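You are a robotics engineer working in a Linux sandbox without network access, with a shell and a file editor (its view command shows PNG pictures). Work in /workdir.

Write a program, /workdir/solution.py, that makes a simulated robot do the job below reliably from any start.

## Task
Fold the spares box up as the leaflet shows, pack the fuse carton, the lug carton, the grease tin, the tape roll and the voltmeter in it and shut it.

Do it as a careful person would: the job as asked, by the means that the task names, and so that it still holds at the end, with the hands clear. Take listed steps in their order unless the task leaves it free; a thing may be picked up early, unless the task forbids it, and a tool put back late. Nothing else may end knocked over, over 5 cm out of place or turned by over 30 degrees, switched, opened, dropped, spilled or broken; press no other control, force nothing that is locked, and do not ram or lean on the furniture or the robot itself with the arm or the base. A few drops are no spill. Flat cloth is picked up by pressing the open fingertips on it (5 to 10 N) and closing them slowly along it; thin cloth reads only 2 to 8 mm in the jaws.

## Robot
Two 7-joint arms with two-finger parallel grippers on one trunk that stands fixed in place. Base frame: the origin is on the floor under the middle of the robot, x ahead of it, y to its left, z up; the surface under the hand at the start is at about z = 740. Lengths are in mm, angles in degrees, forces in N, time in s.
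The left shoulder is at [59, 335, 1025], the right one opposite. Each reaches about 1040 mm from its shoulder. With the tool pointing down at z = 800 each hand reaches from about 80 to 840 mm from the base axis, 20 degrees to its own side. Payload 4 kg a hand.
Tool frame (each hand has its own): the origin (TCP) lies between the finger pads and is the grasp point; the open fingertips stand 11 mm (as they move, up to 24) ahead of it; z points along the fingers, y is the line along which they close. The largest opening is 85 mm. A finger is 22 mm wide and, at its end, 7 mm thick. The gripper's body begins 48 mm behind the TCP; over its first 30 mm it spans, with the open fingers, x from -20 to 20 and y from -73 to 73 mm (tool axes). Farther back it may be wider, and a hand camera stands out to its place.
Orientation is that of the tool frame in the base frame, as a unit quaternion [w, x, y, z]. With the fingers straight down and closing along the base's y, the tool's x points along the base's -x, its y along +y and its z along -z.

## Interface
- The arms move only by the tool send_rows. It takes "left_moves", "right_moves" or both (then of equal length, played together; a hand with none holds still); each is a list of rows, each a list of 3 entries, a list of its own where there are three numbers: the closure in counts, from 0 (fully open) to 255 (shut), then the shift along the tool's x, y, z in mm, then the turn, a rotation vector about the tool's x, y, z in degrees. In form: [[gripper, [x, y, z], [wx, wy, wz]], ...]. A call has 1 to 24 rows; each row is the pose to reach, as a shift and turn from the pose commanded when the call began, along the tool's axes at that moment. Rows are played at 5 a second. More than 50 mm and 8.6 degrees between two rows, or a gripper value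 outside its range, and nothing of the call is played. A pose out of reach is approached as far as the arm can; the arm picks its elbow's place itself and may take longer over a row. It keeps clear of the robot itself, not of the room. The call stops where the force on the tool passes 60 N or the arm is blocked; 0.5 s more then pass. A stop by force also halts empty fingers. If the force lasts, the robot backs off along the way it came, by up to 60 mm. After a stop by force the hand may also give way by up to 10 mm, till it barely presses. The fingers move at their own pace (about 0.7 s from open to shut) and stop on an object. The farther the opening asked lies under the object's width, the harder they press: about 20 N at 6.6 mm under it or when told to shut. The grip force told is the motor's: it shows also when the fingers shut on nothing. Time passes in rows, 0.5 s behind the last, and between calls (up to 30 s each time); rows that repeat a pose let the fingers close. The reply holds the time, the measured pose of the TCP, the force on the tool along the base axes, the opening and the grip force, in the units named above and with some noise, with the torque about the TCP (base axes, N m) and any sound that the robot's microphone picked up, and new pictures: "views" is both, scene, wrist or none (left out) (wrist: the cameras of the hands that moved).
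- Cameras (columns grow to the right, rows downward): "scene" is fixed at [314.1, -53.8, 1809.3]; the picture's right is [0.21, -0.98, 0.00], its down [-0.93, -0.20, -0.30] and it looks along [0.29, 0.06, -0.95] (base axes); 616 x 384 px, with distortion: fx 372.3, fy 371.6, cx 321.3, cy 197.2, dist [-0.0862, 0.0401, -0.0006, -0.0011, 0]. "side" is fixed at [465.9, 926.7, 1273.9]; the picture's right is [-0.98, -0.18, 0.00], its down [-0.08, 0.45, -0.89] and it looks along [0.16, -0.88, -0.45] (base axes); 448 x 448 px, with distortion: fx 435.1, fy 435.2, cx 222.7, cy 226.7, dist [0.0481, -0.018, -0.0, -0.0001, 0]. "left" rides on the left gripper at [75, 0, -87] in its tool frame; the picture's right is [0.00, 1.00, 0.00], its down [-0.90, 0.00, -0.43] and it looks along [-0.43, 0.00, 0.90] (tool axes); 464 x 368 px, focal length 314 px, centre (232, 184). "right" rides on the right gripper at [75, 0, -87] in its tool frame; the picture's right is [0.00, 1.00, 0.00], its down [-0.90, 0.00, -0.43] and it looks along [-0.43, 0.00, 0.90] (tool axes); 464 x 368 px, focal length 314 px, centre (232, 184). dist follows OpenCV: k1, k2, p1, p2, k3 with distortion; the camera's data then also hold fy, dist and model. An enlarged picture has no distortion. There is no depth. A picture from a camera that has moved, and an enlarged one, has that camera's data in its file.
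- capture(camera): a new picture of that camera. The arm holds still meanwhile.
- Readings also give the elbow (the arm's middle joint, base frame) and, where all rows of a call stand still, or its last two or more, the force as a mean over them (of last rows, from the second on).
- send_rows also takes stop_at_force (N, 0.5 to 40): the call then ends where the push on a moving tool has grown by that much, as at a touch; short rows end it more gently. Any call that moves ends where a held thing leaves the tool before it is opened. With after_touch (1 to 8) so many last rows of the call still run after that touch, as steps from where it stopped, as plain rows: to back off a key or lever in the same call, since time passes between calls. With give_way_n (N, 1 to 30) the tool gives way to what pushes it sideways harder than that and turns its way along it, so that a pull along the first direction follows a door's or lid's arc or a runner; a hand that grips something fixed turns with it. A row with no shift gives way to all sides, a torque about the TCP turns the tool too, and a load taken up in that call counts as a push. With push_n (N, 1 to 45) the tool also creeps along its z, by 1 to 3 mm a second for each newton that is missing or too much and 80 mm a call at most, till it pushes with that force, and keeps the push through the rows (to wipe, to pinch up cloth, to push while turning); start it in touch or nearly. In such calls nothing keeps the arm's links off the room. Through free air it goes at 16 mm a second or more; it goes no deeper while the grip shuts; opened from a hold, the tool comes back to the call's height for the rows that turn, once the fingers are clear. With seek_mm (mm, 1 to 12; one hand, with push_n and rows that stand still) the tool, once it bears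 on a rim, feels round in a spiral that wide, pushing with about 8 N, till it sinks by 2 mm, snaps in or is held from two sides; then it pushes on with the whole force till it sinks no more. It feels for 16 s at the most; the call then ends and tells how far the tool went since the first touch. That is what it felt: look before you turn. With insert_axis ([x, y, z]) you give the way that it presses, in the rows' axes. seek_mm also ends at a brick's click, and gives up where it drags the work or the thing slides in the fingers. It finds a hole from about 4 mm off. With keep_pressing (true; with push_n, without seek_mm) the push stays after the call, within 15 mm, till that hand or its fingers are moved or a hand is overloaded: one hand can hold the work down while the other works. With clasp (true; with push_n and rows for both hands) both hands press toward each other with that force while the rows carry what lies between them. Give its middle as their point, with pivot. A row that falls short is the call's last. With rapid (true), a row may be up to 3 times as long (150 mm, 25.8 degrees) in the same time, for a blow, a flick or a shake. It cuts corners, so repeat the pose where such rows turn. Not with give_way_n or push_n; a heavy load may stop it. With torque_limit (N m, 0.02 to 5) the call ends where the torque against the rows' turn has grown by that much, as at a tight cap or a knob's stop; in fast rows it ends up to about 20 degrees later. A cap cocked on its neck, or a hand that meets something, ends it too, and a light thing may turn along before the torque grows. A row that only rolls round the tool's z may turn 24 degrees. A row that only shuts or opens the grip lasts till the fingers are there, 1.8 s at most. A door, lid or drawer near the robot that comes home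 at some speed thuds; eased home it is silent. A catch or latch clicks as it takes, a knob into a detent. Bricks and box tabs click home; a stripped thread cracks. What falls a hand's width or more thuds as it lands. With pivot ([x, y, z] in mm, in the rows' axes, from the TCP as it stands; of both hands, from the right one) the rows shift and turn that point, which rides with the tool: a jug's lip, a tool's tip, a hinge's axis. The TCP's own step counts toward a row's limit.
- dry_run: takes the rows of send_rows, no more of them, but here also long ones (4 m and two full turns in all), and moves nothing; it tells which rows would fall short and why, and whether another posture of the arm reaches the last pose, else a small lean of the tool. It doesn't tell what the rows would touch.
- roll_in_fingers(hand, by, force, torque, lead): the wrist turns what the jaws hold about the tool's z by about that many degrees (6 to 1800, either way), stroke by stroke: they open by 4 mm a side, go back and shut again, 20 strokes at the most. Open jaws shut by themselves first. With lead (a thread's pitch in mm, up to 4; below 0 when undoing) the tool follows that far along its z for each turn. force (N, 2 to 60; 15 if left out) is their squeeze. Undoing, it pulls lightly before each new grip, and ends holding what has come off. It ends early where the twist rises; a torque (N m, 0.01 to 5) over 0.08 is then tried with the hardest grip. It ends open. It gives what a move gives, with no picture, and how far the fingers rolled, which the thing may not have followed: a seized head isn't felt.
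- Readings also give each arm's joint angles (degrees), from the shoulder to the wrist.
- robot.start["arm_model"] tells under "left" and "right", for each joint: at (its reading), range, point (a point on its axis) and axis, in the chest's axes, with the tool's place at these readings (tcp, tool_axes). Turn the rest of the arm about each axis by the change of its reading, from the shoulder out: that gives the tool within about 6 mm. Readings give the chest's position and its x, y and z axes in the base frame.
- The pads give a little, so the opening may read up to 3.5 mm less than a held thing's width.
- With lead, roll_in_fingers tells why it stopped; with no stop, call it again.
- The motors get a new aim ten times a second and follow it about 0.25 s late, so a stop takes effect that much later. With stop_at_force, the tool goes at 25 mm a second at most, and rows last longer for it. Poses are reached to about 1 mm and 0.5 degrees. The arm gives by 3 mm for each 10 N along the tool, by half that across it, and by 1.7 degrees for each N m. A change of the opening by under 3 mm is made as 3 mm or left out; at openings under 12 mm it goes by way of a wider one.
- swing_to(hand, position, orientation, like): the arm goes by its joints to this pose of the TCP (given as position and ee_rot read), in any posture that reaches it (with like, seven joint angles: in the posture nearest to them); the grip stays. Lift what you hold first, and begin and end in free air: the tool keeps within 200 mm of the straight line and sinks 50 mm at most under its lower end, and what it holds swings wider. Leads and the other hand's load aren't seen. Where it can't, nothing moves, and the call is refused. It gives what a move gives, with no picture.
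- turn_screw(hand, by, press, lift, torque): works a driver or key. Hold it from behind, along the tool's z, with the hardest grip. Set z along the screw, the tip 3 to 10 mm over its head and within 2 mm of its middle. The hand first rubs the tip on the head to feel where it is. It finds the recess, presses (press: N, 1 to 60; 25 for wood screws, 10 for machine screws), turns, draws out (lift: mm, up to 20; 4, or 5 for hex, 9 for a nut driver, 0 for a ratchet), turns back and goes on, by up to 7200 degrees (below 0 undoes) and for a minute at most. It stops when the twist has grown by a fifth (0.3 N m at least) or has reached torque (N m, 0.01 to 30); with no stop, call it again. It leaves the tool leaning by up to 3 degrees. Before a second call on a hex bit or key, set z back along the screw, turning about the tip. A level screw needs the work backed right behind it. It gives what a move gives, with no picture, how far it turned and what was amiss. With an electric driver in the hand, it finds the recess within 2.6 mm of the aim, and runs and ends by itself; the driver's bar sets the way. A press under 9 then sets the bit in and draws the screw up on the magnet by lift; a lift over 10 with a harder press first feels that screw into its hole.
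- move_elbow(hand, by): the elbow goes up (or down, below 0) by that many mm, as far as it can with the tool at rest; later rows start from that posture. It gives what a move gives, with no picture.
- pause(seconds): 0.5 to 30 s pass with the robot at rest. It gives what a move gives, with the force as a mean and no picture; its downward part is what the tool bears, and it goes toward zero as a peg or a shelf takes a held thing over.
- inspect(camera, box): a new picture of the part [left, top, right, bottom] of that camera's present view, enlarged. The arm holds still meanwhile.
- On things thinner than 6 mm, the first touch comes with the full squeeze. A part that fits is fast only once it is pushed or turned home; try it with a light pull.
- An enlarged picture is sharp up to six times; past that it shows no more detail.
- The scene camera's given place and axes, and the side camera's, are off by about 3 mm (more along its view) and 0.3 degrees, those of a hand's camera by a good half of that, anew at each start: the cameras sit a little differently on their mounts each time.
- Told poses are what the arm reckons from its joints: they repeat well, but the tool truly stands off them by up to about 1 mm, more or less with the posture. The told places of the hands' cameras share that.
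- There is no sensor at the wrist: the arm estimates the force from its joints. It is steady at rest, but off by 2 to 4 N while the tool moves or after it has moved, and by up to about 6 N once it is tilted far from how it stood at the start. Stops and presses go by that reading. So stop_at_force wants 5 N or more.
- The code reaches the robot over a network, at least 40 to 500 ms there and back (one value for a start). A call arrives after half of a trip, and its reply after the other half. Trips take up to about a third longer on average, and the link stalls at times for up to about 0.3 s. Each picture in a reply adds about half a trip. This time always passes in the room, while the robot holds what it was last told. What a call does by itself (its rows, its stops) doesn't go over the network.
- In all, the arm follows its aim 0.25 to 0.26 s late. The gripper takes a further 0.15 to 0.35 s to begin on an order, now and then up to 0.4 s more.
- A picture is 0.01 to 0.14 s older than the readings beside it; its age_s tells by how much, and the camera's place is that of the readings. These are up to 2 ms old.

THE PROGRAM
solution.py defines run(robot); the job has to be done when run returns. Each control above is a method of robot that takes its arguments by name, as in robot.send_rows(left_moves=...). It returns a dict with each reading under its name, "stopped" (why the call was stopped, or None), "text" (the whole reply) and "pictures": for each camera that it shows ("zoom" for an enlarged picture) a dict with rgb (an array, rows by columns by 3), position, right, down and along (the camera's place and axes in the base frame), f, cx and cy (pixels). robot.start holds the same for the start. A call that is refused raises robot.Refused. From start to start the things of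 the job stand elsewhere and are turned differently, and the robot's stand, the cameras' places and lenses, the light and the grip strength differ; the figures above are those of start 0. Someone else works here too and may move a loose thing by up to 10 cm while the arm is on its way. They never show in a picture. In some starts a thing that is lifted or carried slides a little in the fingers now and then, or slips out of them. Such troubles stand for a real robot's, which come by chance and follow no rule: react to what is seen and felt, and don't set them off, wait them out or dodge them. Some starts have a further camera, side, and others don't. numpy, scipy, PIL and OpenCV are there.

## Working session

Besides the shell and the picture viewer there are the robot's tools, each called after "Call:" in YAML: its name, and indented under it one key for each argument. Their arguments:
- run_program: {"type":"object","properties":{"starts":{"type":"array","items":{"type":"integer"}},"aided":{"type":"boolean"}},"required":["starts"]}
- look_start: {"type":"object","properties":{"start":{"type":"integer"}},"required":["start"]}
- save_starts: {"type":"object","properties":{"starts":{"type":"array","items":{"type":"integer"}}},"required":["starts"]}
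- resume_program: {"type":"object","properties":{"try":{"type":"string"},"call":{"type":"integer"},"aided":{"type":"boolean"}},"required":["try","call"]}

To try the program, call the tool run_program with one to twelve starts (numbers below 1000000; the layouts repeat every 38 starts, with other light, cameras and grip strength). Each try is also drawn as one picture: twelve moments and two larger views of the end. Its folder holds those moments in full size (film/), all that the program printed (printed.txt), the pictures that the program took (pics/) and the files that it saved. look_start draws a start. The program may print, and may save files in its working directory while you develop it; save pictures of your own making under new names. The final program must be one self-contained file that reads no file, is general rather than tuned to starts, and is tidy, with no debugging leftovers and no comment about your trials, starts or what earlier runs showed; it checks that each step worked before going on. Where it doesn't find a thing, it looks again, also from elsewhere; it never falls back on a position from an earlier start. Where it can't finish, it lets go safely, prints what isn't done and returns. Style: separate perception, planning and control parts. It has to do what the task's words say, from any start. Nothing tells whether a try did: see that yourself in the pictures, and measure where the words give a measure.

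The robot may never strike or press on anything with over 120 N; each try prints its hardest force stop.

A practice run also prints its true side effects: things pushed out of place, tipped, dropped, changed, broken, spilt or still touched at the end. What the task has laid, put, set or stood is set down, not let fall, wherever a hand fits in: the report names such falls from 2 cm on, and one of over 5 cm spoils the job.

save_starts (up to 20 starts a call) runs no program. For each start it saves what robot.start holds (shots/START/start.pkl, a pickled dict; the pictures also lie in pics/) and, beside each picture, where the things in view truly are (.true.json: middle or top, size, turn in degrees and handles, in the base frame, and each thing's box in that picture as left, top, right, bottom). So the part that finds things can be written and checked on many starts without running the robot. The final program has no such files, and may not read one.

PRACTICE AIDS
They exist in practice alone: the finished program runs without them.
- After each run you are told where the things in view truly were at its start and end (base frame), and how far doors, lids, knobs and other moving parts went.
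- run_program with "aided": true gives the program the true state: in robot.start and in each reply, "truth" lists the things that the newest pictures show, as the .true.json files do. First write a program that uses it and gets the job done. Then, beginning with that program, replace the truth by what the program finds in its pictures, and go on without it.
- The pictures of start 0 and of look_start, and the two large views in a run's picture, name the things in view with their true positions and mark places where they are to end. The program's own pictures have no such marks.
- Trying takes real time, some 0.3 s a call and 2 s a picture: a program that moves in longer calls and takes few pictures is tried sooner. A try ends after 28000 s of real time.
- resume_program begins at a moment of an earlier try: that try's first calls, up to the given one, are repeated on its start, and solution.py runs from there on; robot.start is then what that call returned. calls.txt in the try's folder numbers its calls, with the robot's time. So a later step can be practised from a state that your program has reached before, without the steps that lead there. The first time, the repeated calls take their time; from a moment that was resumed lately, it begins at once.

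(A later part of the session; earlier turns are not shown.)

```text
#75 187s send_ L(-101,32,11) F(1,-2,-0) op3 j0,-11,87,-32 R(-63,-71,10) F(-1,1,-0) op9 j-41,34,21,39 lfe=90 ls=91 lbe=87 iw=110 fw=90 wt=71 rfe=90 B496,-172,744/-90/1 stopped in row 12 (right hand): the held thing left the tool; the commanded pose is now the measured one
The box is folded, packed and shut.

start 63: the program ran to its end; ended at 440 s after 241 calls; force stops 0; side effects: none; picture: runs/046_start63/film.png
truly, at the start (base frame, mm): spares box middle [530.0, 17.0, 741.0], turned -113.0 degrees; fuse carton middle [394.0, 241.0, 749.0], turned -117.0 degrees; spares box inside top [531.0, 17.0, 743.0], turned -113.0 degrees; lug carton middle [588.0, 285.0, 750.0], turned 106.0 degrees; grease tin middle [499.0, 292.0, 749.0], turned 27.0 degrees; tape roll middle [493.0, -270.0, 749.0], turned -99.0 degrees; voltmeter middle [409.0, -160.0, 750.0], turned -88.0 degrees; spares box right back ear middle [569.0, -134.0, 741.0], turned to 0.0 degrees (shut 90.0, open 0.0); spares box right side middle [481.0, -97.0, 741.0], turned to 0.0 degrees (shut 90.0, open 0.0); spares box back wall middle [619.0, -21.0, 741.0], turned to -0.0 degrees (shut 90.0, open 0.0); spares box right lid wing middle [661.0, -163.0, 741.0], turned to 0.0 degrees (shut 90.0, open 0.0); spares box right front ear middle [390.0, -58.0, 741.0], turned to -0.0 degrees (shut 90.0, open 0.0); spares box lid middle [703.0, -57.0, 741.0], turned to 0.0 degrees (shut 90.0, open 0.0); spares box front wall middle [441.0, 55.0, 741.0], turned to -0.0 degrees (shut 90.0, open 0.0); spares box left front ear middle [487.0, 170.0, 741.0], turned to -0.0 degrees (shut 90.0, open 0.0); spares box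 wall top middle [417.0, 65.0, 741.0], turned to -0.0 degrees (shut 90.0, open 0.0)
truly, at the end (base frame, mm): spares box middle [492.0, -54.0, 741.0], turned -89.0 degrees; fuse carton middle [465.0, -99.0, 752.0], turned -88.0 degrees; spares box inside top [494.0, -54.0, 743.0], turned -89.0 degrees; lug carton middle [463.0, -14.0, 753.0], turned 91.0 degrees; grease tin middle [513.0, 5.0, 752.0], turned 39.0 degrees; tape roll middle [515.0, -52.0, 752.0], turned -96.0 degrees; voltmeter middle [517.0, -114.0, 753.0], turned -178.0 degrees; spares box right back ear middle [565.0, -128.0, 764.0], turned to 89.4 degrees (shut 90.0, open 0.0); spares box left back ear middle [561.0, 24.0, 764.0], turned to 89.4 degrees (shut 90.0, open 0.0); spares box left lid wing middle [493.0, 43.0, 767.0], turned to 89.9 degrees (shut 90.0, open 0.0); spares box right lid wing middle [498.0, -151.0, 767.0], turned to 88.9 degrees (shut 90.0, open 0.0); spares box left side middle [490.0, 48.0, 764.0], turned to 89.4 degrees (shut 90.0, open 0.0); spares box right side middle [495.0, -155.0, 764.0], turned to 89.4 degrees (shut 90.0, open 0.0); spares box lid middle [498.0, -54.0, 784.0], turned to 93.3 degrees (shut 90.0, open 0.0); spares box back wall middle [567.0, -52.0, 764.0], turned to 88.5 degrees (shut 90.0, open 0.0); spares box left front ear middle [419.0, 18.0, 764.0], turned to 89.6 degrees (shut 90.0, open 0.0)
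truly, parts that move: spares box right back ear turns from 90 (shut) to 0 (open) degrees: 0 at the start, -31.4 to 151.3 on the way, 89.4 at the end; spares box right side turns from 90 (shut) to 0 (open) degrees: 0 at the start, -0.1 to 147.5 on the way, 89.4 at the end; spares box back wall turns from 90 (shut) to 0 (open) degrees: -0 at the start, -0.4 to 90.5 on the way, 88.5 at the end; spares box right lid wing turns from 90 (shut) to 0 (open) degrees: 0 at the start, 0 to 155.3 on the way, 88.9 at the end; spares box right front ear turns from 90 (shut) to 0 (open) degrees: -0 at the start, -31.4 to 152 on the way, 89.6 at the end; spares box lid turns from 90 (shut) to 0 (open) degrees: 0 at the start, -0.5 to 93.3 on the way, 93.3 at the end; spares box front wall turns from 90 (shut) to 0 (open) degrees: -0 at the start, -0 to 90.8 on the way, 89.5 at the end; spares box left front ear turns from 90 (shut) to 0 (open) degrees: -0 at the start, -28 to 151.7 on the way, 89.6 at the end
#105 216s send_ L(-101,32,11) F(-2,0,4) op3 j-11,1,76,-28 R(-64,-62,8) F(-0,1,-1) op29 j-34,27,23,33 lfe=90 ls=90 lbe=88 iw=78 fw=88 wt=77 rfe=89 B499,-50,743/-90/1 stopped in row 8 (right hand): the held thing left the tool; the commanded pose is now the measured one
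The box is folded, packed and shut.

start 64: the program ran to its end; ended at 490 s after 261 calls; force stops 0; side effects: none; picture: runs/046_start64/film.png
truly, at the start (base frame, mm): spares box middle [540.0, 87.0, 741.0], turned -102.0 degrees; fuse carton middle [462.0, 419.0, 749.0], turned 171.0 degrees; spares box inside top [541.0, 87.0, 743.0], turned -102.0 degrees; lug carton middle [586.0, 330.0, 750.0], turned 120.0 degrees; grease tin middle [464.0, 315.0, 749.0], turned -59.0 degrees; tape roll middle [416.0, -107.0, 749.0], turned 122.0 degrees; voltmeter middle [558.0, -128.0, 750.0], turned -36.0 degrees; spares box right front ear middle [416.0, -13.0, 741.0], turned to -0.0 degrees (shut 90.0, open 0.0); spares box right side middle [513.0, -34.0, 741.0], turned to 0.0 degrees (shut 90.0, open 0.0); spares box front wall middle [445.0, 108.0, 741.0], turned to -0.0 degrees (shut 90.0, open 0.0); spares box wall top middle [420.0, 113.0, 741.0], turned to -0.0 degrees (shut 90.0, open 0.0); spares box right back ear middle [608.0, -54.0, 741.0], turned to 0.0 degrees (shut 90.0, open 0.0); spares box inner wall middle [395.0, 118.0, 741.0], turned to 0.0 degrees (shut 90.0, open 0.0); spares box left front ear middle [469.0, 229.0, 741.0], turned to -0.0 degrees (shut 90.0, open 0.0); spares box back wall middle [634.0, 67.0, 741.0], turned to -0.0 degrees (shut 90.0, open 0.0); spares box left side middle [566.0, 209.0, 741.0], turned to 0.0 degrees (shut 90.0, open 0.0)
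truly, at the end (base frame, mm): spares box middle [509.0, -61.0, 741.0], turned -90.0 degrees; fuse carton middle [479.0, -106.0, 752.0], turned -90.0 degrees; spares box inside top [511.0, -61.0, 743.0], turned -90.0 degrees; lug carton middle [479.0, -21.0, 753.0], turned 91.0 degrees; grease tin middle [531.0, -2.0, 752.0], turned -63.0 degrees; tape roll middle [534.0, -58.0, 752.0], turned 123.0 degrees; voltmeter middle [533.0, -121.0, 753.0], turned 0.0 degrees; spares box left back ear middle [580.0, 16.0, 764.0], turned to 89.5 degrees (shut 90.0, open 0.0); spares box right back ear middle [580.0, -137.0, 764.0], turned to 89.5 degrees (shut 90.0, open 0.0); spares box left lid wing middle [512.0, 36.0, 766.0], turned to 89.7 degrees (shut 90.0, open 0.0); spares box right lid wing middle [513.0, -159.0, 766.0], turned to 87.6 degrees (shut 90.0, open 0.0); spares box left side middle [508.0, 41.0, 764.0], turned to 89.5 degrees (shut 90.0, open 0.0); spares box right side middle [509.0, -163.0, 764.0], turned to 89.5 degrees (shut 90.0, open 0.0); spares box lid middle [515.0, -61.0, 783.0], turned to 93.5 degrees (shut 90.0, open 0.0); spares box back wall middle [583.0, -61.0, 764.0], turned to 89.3 degrees (shut 90.0, open 0.0); spares box left front ear middle [438.0, 12.0, 764.0], turned to 89.6 degrees (shut 90.0, open 0.0)
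truly, parts that move: spares box right front ear turns from 90 (shut) to 0 (open) degrees: -0 at the start, -27.9 to 152.7 on the way, 89.6 at the end; spares box right side turns from 90 (shut) to 0 (open) degrees: 0 at the start, -0.1 to 146.7 on the way, 89.5 at the end; spares box front wall turns from 90 (shut) to 0 (open) degrees: -0 at the start, -0 to 90.8 on the way, 89.4 at the end; spares box wall top turns from 90 (shut) to 0 (open) degrees: -0 at the start, -0 to 89.2 on the way, 82.6 at the end; spares box right back ear turns from 90 (shut) to 0 (open) degrees: 0 at the start, -27.9 to 151.3 on the way, 89.5 at the end; spares box inner wall turns from 90 (shut) to 0 (open) degrees: 0 at the start, 0 to 109.1 on the way, 96.4 at the end; spares box left front ear turns from 90 (shut) to 0 (open) degrees: -0 at the start, -31.4 to 151.8 on the way, 89.6 at the end; spares box back wall turns from 90 (shut) to 0 (open) degrees: -0 at the start, -0.2 to 90.5 on the way, 89.3 at the end
#125 261s send_ L(-102,32,8) F(0,0,-1) op3 j-23,13,81,-32 R(-64,-64,10) F(-0,1,1) op25 j-37,30,26,30 lfe=90 ls=90 lbe=87 iw=84 fw=88 wt=75 rfe=89 B518,-58,742/-92/0 stopped in row 12 (right hand): the held thing left the tool; the commanded pose is now the measured one
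The box is folded, packed and shut.

start 65: the program ran to its end; ended at 448 s after 250 calls; force stops 0; side effects: none; picture: runs/046_start65/film.png
truly, at the start (base frame, mm): spares box middle [585.0, 76.0, 741.0], turned -98.0 degrees; fuse carton middle [403.0, 274.0, 749.0], turned -1.0 degrees; spares box inside top [587.0, 76.0, 743.0], turned -98.0 degrees; lug carton middle [497.0, 352.0, 750.0], turned -2.0 degrees; grease tin middle [652.0, 406.0, 749.0], turned 65.0 degrees; tape roll middle [557.0, -205.0, 749.0], turned -48.0 degrees; voltmeter middle [431.0, -194.0, 750.0], turned -47.0 degrees; spares box left front ear middle [503.0, 212.0, 741.0], turned to -0.0 degrees (shut 90.0, open 0.0); spares box left side middle [601.0, 200.0, 741.0], turned to 0.0 degrees (shut 90.0, open 0.0); spares box right front ear middle [470.0, -33.0, 741.0], turned to -0.0 degrees (shut 90.0, open 0.0); spares box wall top middle [464.0, 93.0, 741.0], turned to -0.0 degrees (shut 90.0, open 0.0); spares box inner wall middle [438.0, 96.0, 741.0], turned to 0.0 degrees (shut 90.0, open 0.0); spares box front wall middle [489.0, 89.0, 741.0], turned to -0.0 degrees (shut 90.0, open 0.0); spares box right side middle [569.0, -47.0, 741.0], turned to 0.0 degrees (shut 90.0, open 0.0); spares box left back ear middle [697.0, 187.0, 741.0], turned to 0.0 degrees (shut 90.0, open 0.0); spares box right back ear middle [664.0, -59.0, 741.0], turned to 0.0 degrees (shut 90.0, open 0.0)
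truly, at the end (base frame, mm): spares box middle [496.0, -54.0, 741.0], turned -89.0 degrees; fuse carton middle [467.0, -99.0, 752.0], turned 92.0 degrees; spares box inside top [497.0, -54.0, 743.0], turned -89.0 degrees; lug carton middle [463.0, -13.0, 753.0], turned 91.0 degrees; grease tin middle [515.0, 3.0, 752.0], turned 63.0 degrees; tape roll middle [520.0, -50.0, 752.0], turned -41.0 degrees; voltmeter middle [521.0, -114.0, 753.0], turned -178.0 degrees; spares box right back ear middle [568.0, -129.0, 764.0], turned to 89.4 degrees (shut 90.0, open 0.0); spares box left back ear middle [565.0, 24.0, 764.0], turned to 89.4 degrees (shut 90.0, open 0.0); spares box right lid wing middle [502.0, -150.0, 767.0], turned to 92.7 degrees (shut 90.0, open 0.0); spares box left lid wing middle [498.0, 43.0, 767.0], turned to 90.0 degrees (shut 90.0, open 0.0); spares box right side middle [498.0, -156.0, 764.0], turned to 89.5 degrees (shut 90.0, open 0.0); spares box left side middle [493.0, 48.0, 764.0], turned to 89.5 degrees (shut 90.0, open 0.0); spares box lid middle [502.0, -54.0, 784.0], turned to 94.2 degrees (shut 90.0, open 0.0); spares box back wall middle [570.0, -52.0, 764.0], turned to 88.1 degrees (shut 90.0, open 0.0); spares box left front ear middle [423.0, 18.0, 764.0], turned to 89.6 degrees (shut 90.0, open 0.0)
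truly, parts that move: spares box left front ear turns from 90 (shut) to 0 (open) degrees: -0 at the start, -28.3 to 152.2 on the way, 89.6 at the end; spares box left side turns from 90 (shut) to 0 (open) degrees: 0 at the start, -0.1 to 146.8 on the way, 89.5 at the end; spares box right front ear turns from 90 (shut) to 0 (open) degrees: -0 at the start, -29.3 to 151.5 on the way, 89.6 at the end; spares box wall top turns from 90 (shut) to 0 (open) degrees: -0 at the start, -0 to 89.3 on the way, 85.2 at the end; spares box inner wall turns from 90 (shut) to 0 (open) degrees: 0 at the start, 0 to 109.3 on the way, 93.9 at the end; spares box front wall turns from 90 (shut) to 0 (open) degrees: -0 at the start, -0 to 90.8 on the way, 89.4 at the end; spares box right side turns from 90 (shut) to 0 (open) degrees: 0 at the start, -0.1 to 147.1 on the way, 89.5 at the end; spares box left back ear turns from 90 (shut) to 0 (open) degrees: 0 at the start, -28.2 to 152.4 on the way, 89.4 at the end
#114 221s send_ L(-102,32,10) F(1,-0,2) op3 j-13,3,76,-29 R(-63,-64,9) F(-0,-1,1) op24 j-38,35,25,27 lfe=90 ls=90 lbe=88 iw=72 fw=88 wt=89 rfe=90 B500,-51,743/-90/1 stopped in row 11 (right hand): the held thing left the tool; the commanded pose is now the measured one
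The box is folded, packed and shut.

start 66: the program ran to its end; ended at 420 s after 229 calls; force stops 0; side effects: none; picture: runs/046_start66/film.png
truly, at the start (base frame, mm): spares box middle [397.0, 47.0, 741.0], turned -106.0 degrees; fuse carton middle [539.0, 352.0, 749.0], turned -115.0 degrees; spares box inside top [398.0, 47.0, 743.0], turned -106.0 degrees; lug carton middle [335.0, 272.0, 750.0], turned 166.0 degrees; grease tin middle [560.0, 216.0, 749.0], turned -39.0 degrees; tape roll middle [322.0, -250.0, 749.0], turned 38.0 degrees; voltmeter middle [453.0, -262.0, 750.0], turned -122.0 degrees; leaflet middle [745.0, 331.0, 873.0], turned -83.0 degrees; spares box right lid wing middle [550.0, -114.0, 741.0], turned to 0.0 degrees (shut 90.0, open 0.0); spares box left back ear middle [522.0, 141.0, 741.0], turned to 0.0 degrees (shut 90.0, open 0.0); spares box left side middle [430.0, 167.0, 741.0], turned to 0.0 degrees (shut 90.0, open 0.0); spares box right back ear middle [456.0, -98.0, 741.0], turned to 0.0 degrees (shut 90.0, open 0.0); spares box left lid wing middle [611.0, 106.0, 741.0], turned to 0.0 degrees (shut 90.0, open 0.0); spares box left front ear middle [334.0, 193.0, 741.0], turned to -0.0 degrees (shut 90.0, open 0.0); spares box lid middle [578.0, -3.0, 741.0], turned to 0.0 degrees (shut 90.0, open 0.0); spares box right side middle [363.0, -73.0, 741.0], turned to 0.0 degrees (shut 90.0, open 0.0)
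truly, at the end (base frame, mm): spares box middle [481.0, -88.0, 741.0], turned -89.0 degrees; fuse carton middle [451.0, -133.0, 752.0], turned -89.0 degrees; spares box inside top [483.0, -88.0, 743.0], turned -89.0 degrees; lug carton middle [450.0, -47.0, 753.0], turned 91.0 degrees; grease tin middle [501.0, -29.0, 752.0], turned -43.0 degrees; tape roll middle [505.0, -85.0, 752.0], turned 31.0 degrees; voltmeter middle [506.0, -148.0, 753.0], turned -178.0 degrees; spares box right back ear middle [554.0, -162.0, 764.0], turned to 89.4 degrees (shut 90.0, open 0.0); spares box left back ear middle [550.0, -10.0, 764.0], turned to 89.4 degrees (shut 90.0, open 0.0); spares box right lid wing middle [487.0, -185.0, 766.0], turned to 87.6 degrees (shut 90.0, open 0.0); spares box left lid wing middle [483.0, 9.0, 766.0], turned to 91.0 degrees (shut 90.0, open 0.0); spares box left side middle [479.0, 14.0, 764.0], turned to 89.6 degrees (shut 90.0, open 0.0); spares box right side middle [483.0, -189.0, 764.0], turned to 89.5 degrees (shut 90.0, open 0.0); spares box lid middle [488.0, -87.0, 783.0], turned to 94.4 degrees (shut 90.0, open 0.0); spares box back wall middle [556.0, -86.0, 764.0], turned to 88.1 degrees (shut 90.0, open 0.0); spares box left front ear middle [409.0, -16.0, 764.0], turned to 89.6 degrees (shut 90.0, open 0.0)
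truly, parts that move: spares box right lid wing turns from 90 (shut) to 0 (open) degrees: 0 at the start, 0 to 151.4 on the way, 87.6 at the end; spares box left back ear turns from 90 (shut) to 0 (open) degrees: 0 at the start, -28.2 to 150.6 on the way, 89.4 at the end; spares box left side turns from 90 (shut) to 0 (open) degrees: 0 at the start, -0.1 to 146.9 on the way, 89.6 at the end; spares box right back ear turns from 90 (shut) to 0 (open) degrees: 0 at the start, -29.3 to 151.3 on the way, 89.4 at the end; spares box left lid wing turns from 90 (shut) to 0 (open) degrees: 0 at the start, 0 to 158.9 on the way, 91 at the end; spares box left front ear turns from 90 (shut) to 0 (open) degrees: -0 at the start, -28.3 to 151 on the way, 89.6 at the end; spares box lid turns from 90 (shut) to 0 (open) degrees: 0 at the start, -0.4 to 94.4 on the way, 94.4 at the end; spares box right side turns from 90 (shut) to 0 (open) degrees: 0 at the start, -0.1 to 147.1 on the way, 89.5 at the end
#93 197s send_ L(-102,32,10) F(1,-2,1) op3 j-11,0,75,-31 R(-65,-65,9) F(1,2,-0) op23 j-35,30,21,32 lfe=90 ls=90 lbe=87 iw=78 fw=88 wt=85 rfe=90 B489,-83,742/-90/0 stopped in row 11 (right hand): the held thing left the tool; the commanded pose is now the measured one
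The box is folded, packed and shut.
```

```bash
cd /workdir; F='s/ r[fb]e=[0-9]*//g; s/ l[fb]e=[0-9]*//g'; sed -n '/roll_front_wall/,$p' runs/046_start52/log.txt | cut -c1-270 | sed -e "$F"; echo; sed -n '/roll_front_wall/,/fold_flap/p' runs/046_start53/log.txt | cut -c1-200 | sed -e "$F"; echo; sed -n '12,45p' runs/046_start59/log.txt | cut -c1-250
```

```text
> roll_front_wall
#65 162s send_ L(-101,32,10) F(-0,1,-3) op51 j-11,1,76,-29 R(-53,-185,9) F(1,1,0) j8,51,42,-31 ls=78 B496,-60,741/-90/0 
#66 164s send_ L(-101,31,10) F(-0,1,-2) op3 j-11,1,76,-29 R(-51,-186,9) F(1,1,0) j8,51,42,-31 ls=90 B496,-61,742/-91/0 
#67 167s send_ L(-101,32,9) F(-4,-2,18) op3 j-10,1,76,-29 R(-59,-157,9) F(1,-3,-2) j9,52,41,-29 ls=90 iw=8 wt=9 fw=15 B500,-63,741/-89/0 
#68 173s send_ L(-102,33,8) F(-2,1,17) op3 j-10,1,76,-29 R(-74,-29,41) F(2,-1,5) j-32,17,31,44 ls=90 iw=49 wt=61 fw=91 B499,-63,741/-90/0 
#69 174s send_ L(-101,33,8) F(-2,1,17) op3 j-10,1,76,-29 R(-75,-33,21) F(1,1,3) j-31,18,27,44 ls=90 iw=48 wt=88 fw=89 B499,-63,741/-90/0 
#70 177s pause L(-101,33,8) F(-2,1,17) op3 j-10,1,76,-29 R(-74,-33,21) F(1,1,3) j-31,18,27,44 ls=90 iw=46 wt=91 fw=88 B499,-63,741/-90/0 
#71 179s send_ L(-101,33,8) F(-2,2,16) op3 j-10,1,76,-29 R(-64,-112,96) F(0,0,0) j-5,37,36,2 ls=90 iw=25 wt=49 fw=50 B499,-63,741/-90/0 
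> squeeze_front_wall
#72 183s send_ L(-101,33,8) F(-2,1,17) op3 j-10,1,76,-29 R(-65,-55,8) F(1,3,2) op42 j-35,27,24,34 ls=90 iw=43 fw=88 wt=92 B499,-63,741/-90/0 
#73 187s send_ L(-102,31,8) F(-1,1,-1) op3 j-10,1,76,-28 R(-63,-65,12) F(2,0,0) op23 j-34,28,21,33 ls=90 iw=67 fw=89 wt=93 B497,-63,742/-91/0 stopped in row 15 (right hand): the held thing left the tool; the commanded pose is now the measured one
#74 190s send_ L(-102,31,7) F(-2,-1,16) op3 j-10,1,76,-28 R(-63,-69,12) F(2,3,2) op16 j-34,28,22,32 ls=90 iw=94 fw=89 wt=75 B497,-63,741/-91/0 
#75 191s send_ L(-101,46,10) F(-0,2,-1) op40 j-10,1,75,-28 R(-64,-57,11) F(1,-1,-0) op46 j-35,27,22,33 ls=88 iw=62 fw=84 wt=68 B484,-62,742/-89/0 
  = 16.3
> press_tabs
#76 195s send_ L(-118,65,14) F(7,-5,5) op42 j-11,0,76,-28 R(-61,-50,63) F(-6,6,-7) op48 j-43,23,30,41 iw=94 wt=34 fw=77 ls=89 llw=2 bw=6 B488,-96,774/-78/15 
#77 197s send_ L(-80,64,110) F(1,1,-2) j-37,20,89,-6 R(28,-92,181) F(1,-2,-1) j-65,12,51,70 ls=81 iw=52 wt=42 llw=2 B565,-56,747/-31/3 stopped in row 5 (right hand): the held thing left the tool; the commanded pose is now the measured one
#78 201s send_ L(-57,77,190) F(-0,-1,-0) j-72,24,50,53 R(45,-96,190) F(-1,-1,0) j-66,11,54,73 iw=52 wt=42 fw=50 ls=81 rs=84 llw=2 B565,-56,747/-31/3 
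look11 #80 201s/395 look_at_box B(567,-57,328)e(2,-1,-1) True q68 fw=46/50 wt=39/42 iw=57/52 ls=78/81 rs=85/84 clicks=0 [0.8]
#81 206s send_ L(-99,33,9) F(-1,0,-1) op50 j-4,-20,48,-68 R(-61,-119,95) F(2,-1,0) j-54,52,25,77 ls=81 iw=52 wt=42 bw=2 fw=50 llw=2 B565,-55,745/-31/2 
#82 208s send_ L(-101,34,10) F(-0,-0,-2) op3 j-4,-20,48,-68 R(-64,-118,95) F(2,-1,0) j-54,52,25,77 ls=90 iw=52 wt=42 bw=4 fw=50 llw=2 B567,-57,744/-31/2 
#83 209s send_ L(-102,33,7) F(-6,1,18) op3 j-5,-20,47,-68 R(-63,-119,95) F(2,-1,0) j-54,52,25,77 ls=90 iw=52 wt=42 bw=7 fw=50 llw=2 B568,-58,741/-32/0 
> squeeze_front_wall
#84 214s send_ L(-102,34,6) F(-4,1,17) op3 j-5,-20,47,-68 R(-65,-54,8) F(1,-4,2) op43 j-52,34,62,98 ls=90 iw=65 fw=89 wt=66 bw=7 llw=2 B569,-59,741/-32/0 
#85 220s send_ L(-102,33,6) F(-3,1,16) op3 j-5,-20,46,-68 R(-65,-71,10) F(1,-5,0) op9 j-52,35,61,98 ls=89 iw=109 fw=90 wt=71 bw=7 llw=2 B570,-59,741/-32/0 
#86 221s send_ L(-104,34,9) F(-1,1,-1) op40 j-4,-20,47,-68 R(-67,-69,10) F(-1,-1,0) op45 j-52,35,61,98 ls=89 iw=104 fw=90 wt=75 bw=3 llw=2 B570,-59,744/-31/2 
  = 9.2
> press_tabs
#87 225s send_ L(-105,33,10) F(-0,1,-1) op40 j-4,-20,47,-68 R(-16,-70,63) F(1,-1,1) j-54,32,71,105 wt=83 ls=89 iw=96 fw=89 bw=2 rs=89 B571,-59,744/-31/2  heard: click, click
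#88 228s send_ L(-105,34,110) F(0,1,0) j-15,-9,59,-57 R(50,6,157) F(0,-3,1) j-35,10,118,125 ls=89 rs=89 wt=83 bw=2 iw=96 B571,-59,746/-31/2  right hand out of reach, approached as far as the arm can: row 4 (row 4: joint 6 at its end (1 is at 
> withdraw
#89 229s send_ L(-106,34,109) F(0,0,1) j-15,-9,58,-57 R(50,6,157) F(0,-3,1) j-35,10,118,125 ls=89 rs=89 wt=83 bw=2 iw=96 B571,-59,746/-31/2 
#90 230s send_ L(-106,45,143) F(0,0,-2) j-15,-9,64,-57 R(52,5,159) F(1,-3,0) j-35,10,119,125 ls=89 rs=89 wt=83 iw=96 fw=89 B571,-59,746/-31/2  right hand out of reach, approached as far as the arm can: row 1 (row 1: joint 6 at its end (1 is a

> roll_front_wall
#105 204s send_ L(-103,31,9) F(1,-0,-1) op50 j-9,-0,75,-27 R(-53,-186,10) F(-0,0,-1) j8,51,43,-30 ls=78 B499,-50,741/-90/0 
#106 205s send_ L(-102,32,10) F(1,-1,-0) op3 j-9,-0,75,-28 R(-53,-186,10) F(-0,0,-1) j8,50,43,-30 ls=90 B499,-50,742/-90/0 
#107 208s send_ L(-101,31,10) F(-3,-3,23) op3 j-9,-1,76,-28 R(-57,-158,9) F(0,-4,-1) j9,52,41,-28 ls=90 iw=7 wt=9 fw=16 B503,-50,741/-89/0 
#108 214s send_ L(-101,31,10) F(-2,-3,23) op3 j-9,-0,75,-28 R(-75,-31,40) F(-1,-1,5) j-32,16,31,44 ls=90 iw=52 wt=61 fw=91 B503,-50,741/-89/0 
#109 215s send_ L(-101,31,10) F(-2,-3,22) op3 j-9,-0,75,-28 R(-75,-34,21) F(-1,2,3) j-31,17,28,44 ls=90 iw=51 wt=87 fw=90 B503,-50,741/-89/0 
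#110 218s pause L(-101,31,10) F(-2,-3,22) op3 j-9,-0,75,-28 R(-74,-35,20) F(-1,2,3) j-31,17,28,44 ls=90 iw=49 wt=90 fw=88 B503,-50,741/-89/0 
#111 220s send_ L(-101,31,10) F(-2,-2,21) op3 j-9,-0,75,-28 R(-65,-114,95) F(0,0,-0) j-6,36,38,3 ls=90 iw=26 wt=48 fw=50 B503,-50,741/-89/0 
> squeeze_front_wall
#112 224s send_ L(-102,31,9) F(-2,-3,22) op3 j-9,-0,75,-28 R(-65,-56,8) F(0,3,0) op42 j-35,26,25,35 ls=90 iw=45 fw=88 wt=92 B503,-51,741/-89/0 
#113 227s send_ L(-102,31,10) F(0,-0,2) op3 j-9,-0,75,-27 R(-64,-64,9) F(0,1,-1) op23 j-34,27,23,34 ls=91 iw=74 fw=88 wt=88 B501,-51,744/-90/1 stopped in row 12 (right hand): the 
#114 230s send_ L(-101,32,9) F(-2,-4,23) op3 j-9,-1,75,-27 R(-63,-70,11) F(-2,6,-2) op9 j-34,26,23,34 ls=91 iw=109 fw=90 wt=71 B500,-50,744/-90/2 
#115 231s send_ L(-105,33,10) F(1,-1,-1) op40 j-9,-0,75,-27 R(-65,-70,11) F(-1,2,-0) op45 j-35,26,24,34 ls=91 iw=105 fw=90 wt=73 B498,-52,742/-90/0 
  = 9.4
> press_tabs
#116 235s send_ L(-105,35,10) F(0,-0,-1) op40 j-9,-0,75,-27 R(-13,-67,63) F(0,1,-3) j-42,23,29,40 wt=82 ls=89 iw=97 fw=89 rs=89 B496,-52,742/-90/0  heard: click, click
#117 239s send_ L(-103,62,190) F(-1,1,0) j-73,26,50,52 R(96,63,190) F(-1,2,-1) j-64,11,54,72 rs=89 ls=89 wt=82 B496,-52,742/-90/0 
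look21 #119 239s/452 look_at_box B(496,-52,270)e(0,-0,-0) True q63 fw=88/89 wt=82/82 iw=97/97 ls=87/89 rs=94/89 clicks=2 [0.4]
> fold_flap

  = (1, 353.2, 353.2)
#8 21s send_ L(-234,123,240) F(1,1,-1) j-1,-25,75,112 R(194,181,92) F(1,1,-3) op50 j3,-2,52,62  B369,83,741/-97/0 
look3 #9 21s/36 look_at_spare right voltmeter 0 (525,-133,263)e(-1,-2,0) q77 op 50.4  [0.0]
#10 22s send_ L(-234,123,240) F(1,0,-1) j-1,-25,75,112 R(195,181,53) F(-0,0,-1) op50 j4,-4,47,64  B369,83,741/-97/0 
#11 23s send_ L(-234,123,240) F(1,0,-1) j-1,-25,75,112 R(196,181,31) F(0,0,-1) op50 j4,-4,44,64  B369,83,741/-97/0 
look4 #12 23s/41 look_at_spare right voltmeter 0 (524,-133,263)e(-2,-2,0) q70 op 50.4  [0.0]
#13 24s send_ L(-234,123,240) F(1,1,-1) j-1,-25,75,112 R(196,180,29) F(1,0,-2) op50 j4,-4,44,64  B369,83,741/-97/0 
#14 26s send_ L(-234,123,240) F(1,0,-1) j-1,-25,75,112 R(195,181,3) F(-1,1,-1) op50 j3,-4,40,64  B369,83,741/-97/0 
#15 28s send_ L(-234,123,240) F(1,0,-1) j-1,-25,75,112 R(195,181,3) F(-1,1,-1) op36 j3,-4,40,64  B369,83,741/-97/0 
#16 29s send_ L(-234,123,240) F(1,0,-1) j-1,-25,75,112 R(196,180,96) F(0,1,-1) op27 j3,-2,52,62  B369,83,741/-97/0 stopped in row 3 (right hand): the held thing left the tool; the commanded pose is now the measured one
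#17 30s send_ L(-234,123,240) F(1,0,-1) j-1,-25,75,112 R(195,181,95) F(1,0,-1) op27 j3,-2,52,62  B369,83,741/-97/0 
#18 33s send_ L(-184,129,340) F(-0,1,-1) j-3,-24,87,99 R(312,189,340) F(-1,1,-2) j-5,-23,86,98  B369,83,741/-97/0 
look5 #21 33s/58 survey B(368,82,263)e(-0,-1,-0) t(543,-209,45)e(0,-3,0) g(549,277,90)e(0,-0,0) f(325,301,200)e(1,2,-0) l(385,388,137)e(1,-0,0) v(526,-132,294)e(-0,-1,-0) S[600. 280.  79.]  [0.9]
> parking tape roll Spot(x=600.0, y=280.0, yaw=79.0)
  = Spot(x=585.2, y=-280.0, yaw=44.9)
> plan_grasp tape roll Spot(x=600.0, y=280.0, yaw=79.0) Spot(x=368.5, y=82.2, yaw=262.6) Spot(x=585.2, y=-280.0, yaw=44.9)
  = (1, 374.9, 44.9)
#22 37s send_ L(-234,124,240) F(1,1,-1) j-2,-24,75,111 R(268,208,88) F(0,-0,-1) op66 j-1,1,51,91  B369,83,741/-97/0 
look6 #23 37s/63 look_at_spare right tape roll 0 (543,-209,105)e(0,-3,-0) q79 op 66.0  [0.0]
#24 38s send_ L(-234,124,240) F(1,1,-1) j-2,-24,75,111 R(268,209,49) F(0,1,-2) op66 j0,-0,45,92  B369,83,741/-97/0 
#25 40s send_ L(-234,124,240) F(1,1,-1) j-2,-24,75,111 R(269,208,27) F(-0,1,-2) op66 j0,-0,42,91  B369,83,741/-97/0 
look7 #26 40s/68 look_at_spare right tape roll 0 (543,-209,78)e(-0,-3,0) q70 op 66.0  [0.0]
#27 41s send_ L(-234,124,240) F(1,1,-1) j-2,-24,75,111 R(268,208,21) F(-0,-0,-1) op66 j0,-0,42,91  B369,83,741/-97/0 
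#28 42s send_ L(-234,124,240) F(1,1,-1) j-2,-24,75,111 R(268,209,-0) F(-0,1,-3) op66 j-0,0,39,91  B369,83,741/-97/0 
#29 44s send_ L(-234,124,240) F(1,1,-1) j-2,-24,75,111 R(268,208,-0) F(-0,1,-3) op51 j-0,0,39,91  B369,83,741/-97/0 
#30 46s send_ L(-234,124,240) F(1,1,-1) j-2,-24,75,111 R(268,208,95) F(0,1,-3) op51 j-1,1,52,91  B369,83,741/-97/0 
#31 48s send_ L(-234,124,241) F(1,1,-1) j-2,-24,75,111 R(334,259,72) F(-1,0,-2) op51 j-22,19,54,115  B369,83,741/-97/0 
look8 #32 48s/80 look_at_spare right tape roll 69 (585,-281,144)e(1,-3,-0) q42 op 51.2  [0.0]
#33 49s send_ L(-234,124,240) F(0,1,-1) j-2,-24,75,111 R(334,259,27) F(-1,1,-2) op51 j-21,20,48,113  B369,83,741/-97/0 
#34 51s send_ L(-234,124,240) F(1,1,-1) j-2,-24,75,111 R(334,259,2) F(-0,1,-1) op51 j-20,22,45,113  B369,83,741/-97/0 
#35 52s send_ L(-234,124,240) F(1,1,-1) j-2,-24,75,111 R(334,259,2) F(1,1,-1) op59 j-20,22,45,113  B369,83,741/-97/0 
#36 54s send_ L(-234,124,240) F(0,1,-1) j-2,-24,75,111 R(334,259,94) F(-1,0,-1) op59 j-23,19,57,115  B369,83,741/-97/0 
look9 #37 54s/89 look_at_spare right tape roll 0 (585,-281,105)e(1,-3,0) q80 op 59.2  [0.0]
#38 57s send_ L(-184,129,340) F(2,1,-0) j-3,-24,87,99 R(311,190,340) F(-1,1,-2) j1,-25,87,100  B369,83,741/-97/0 
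```

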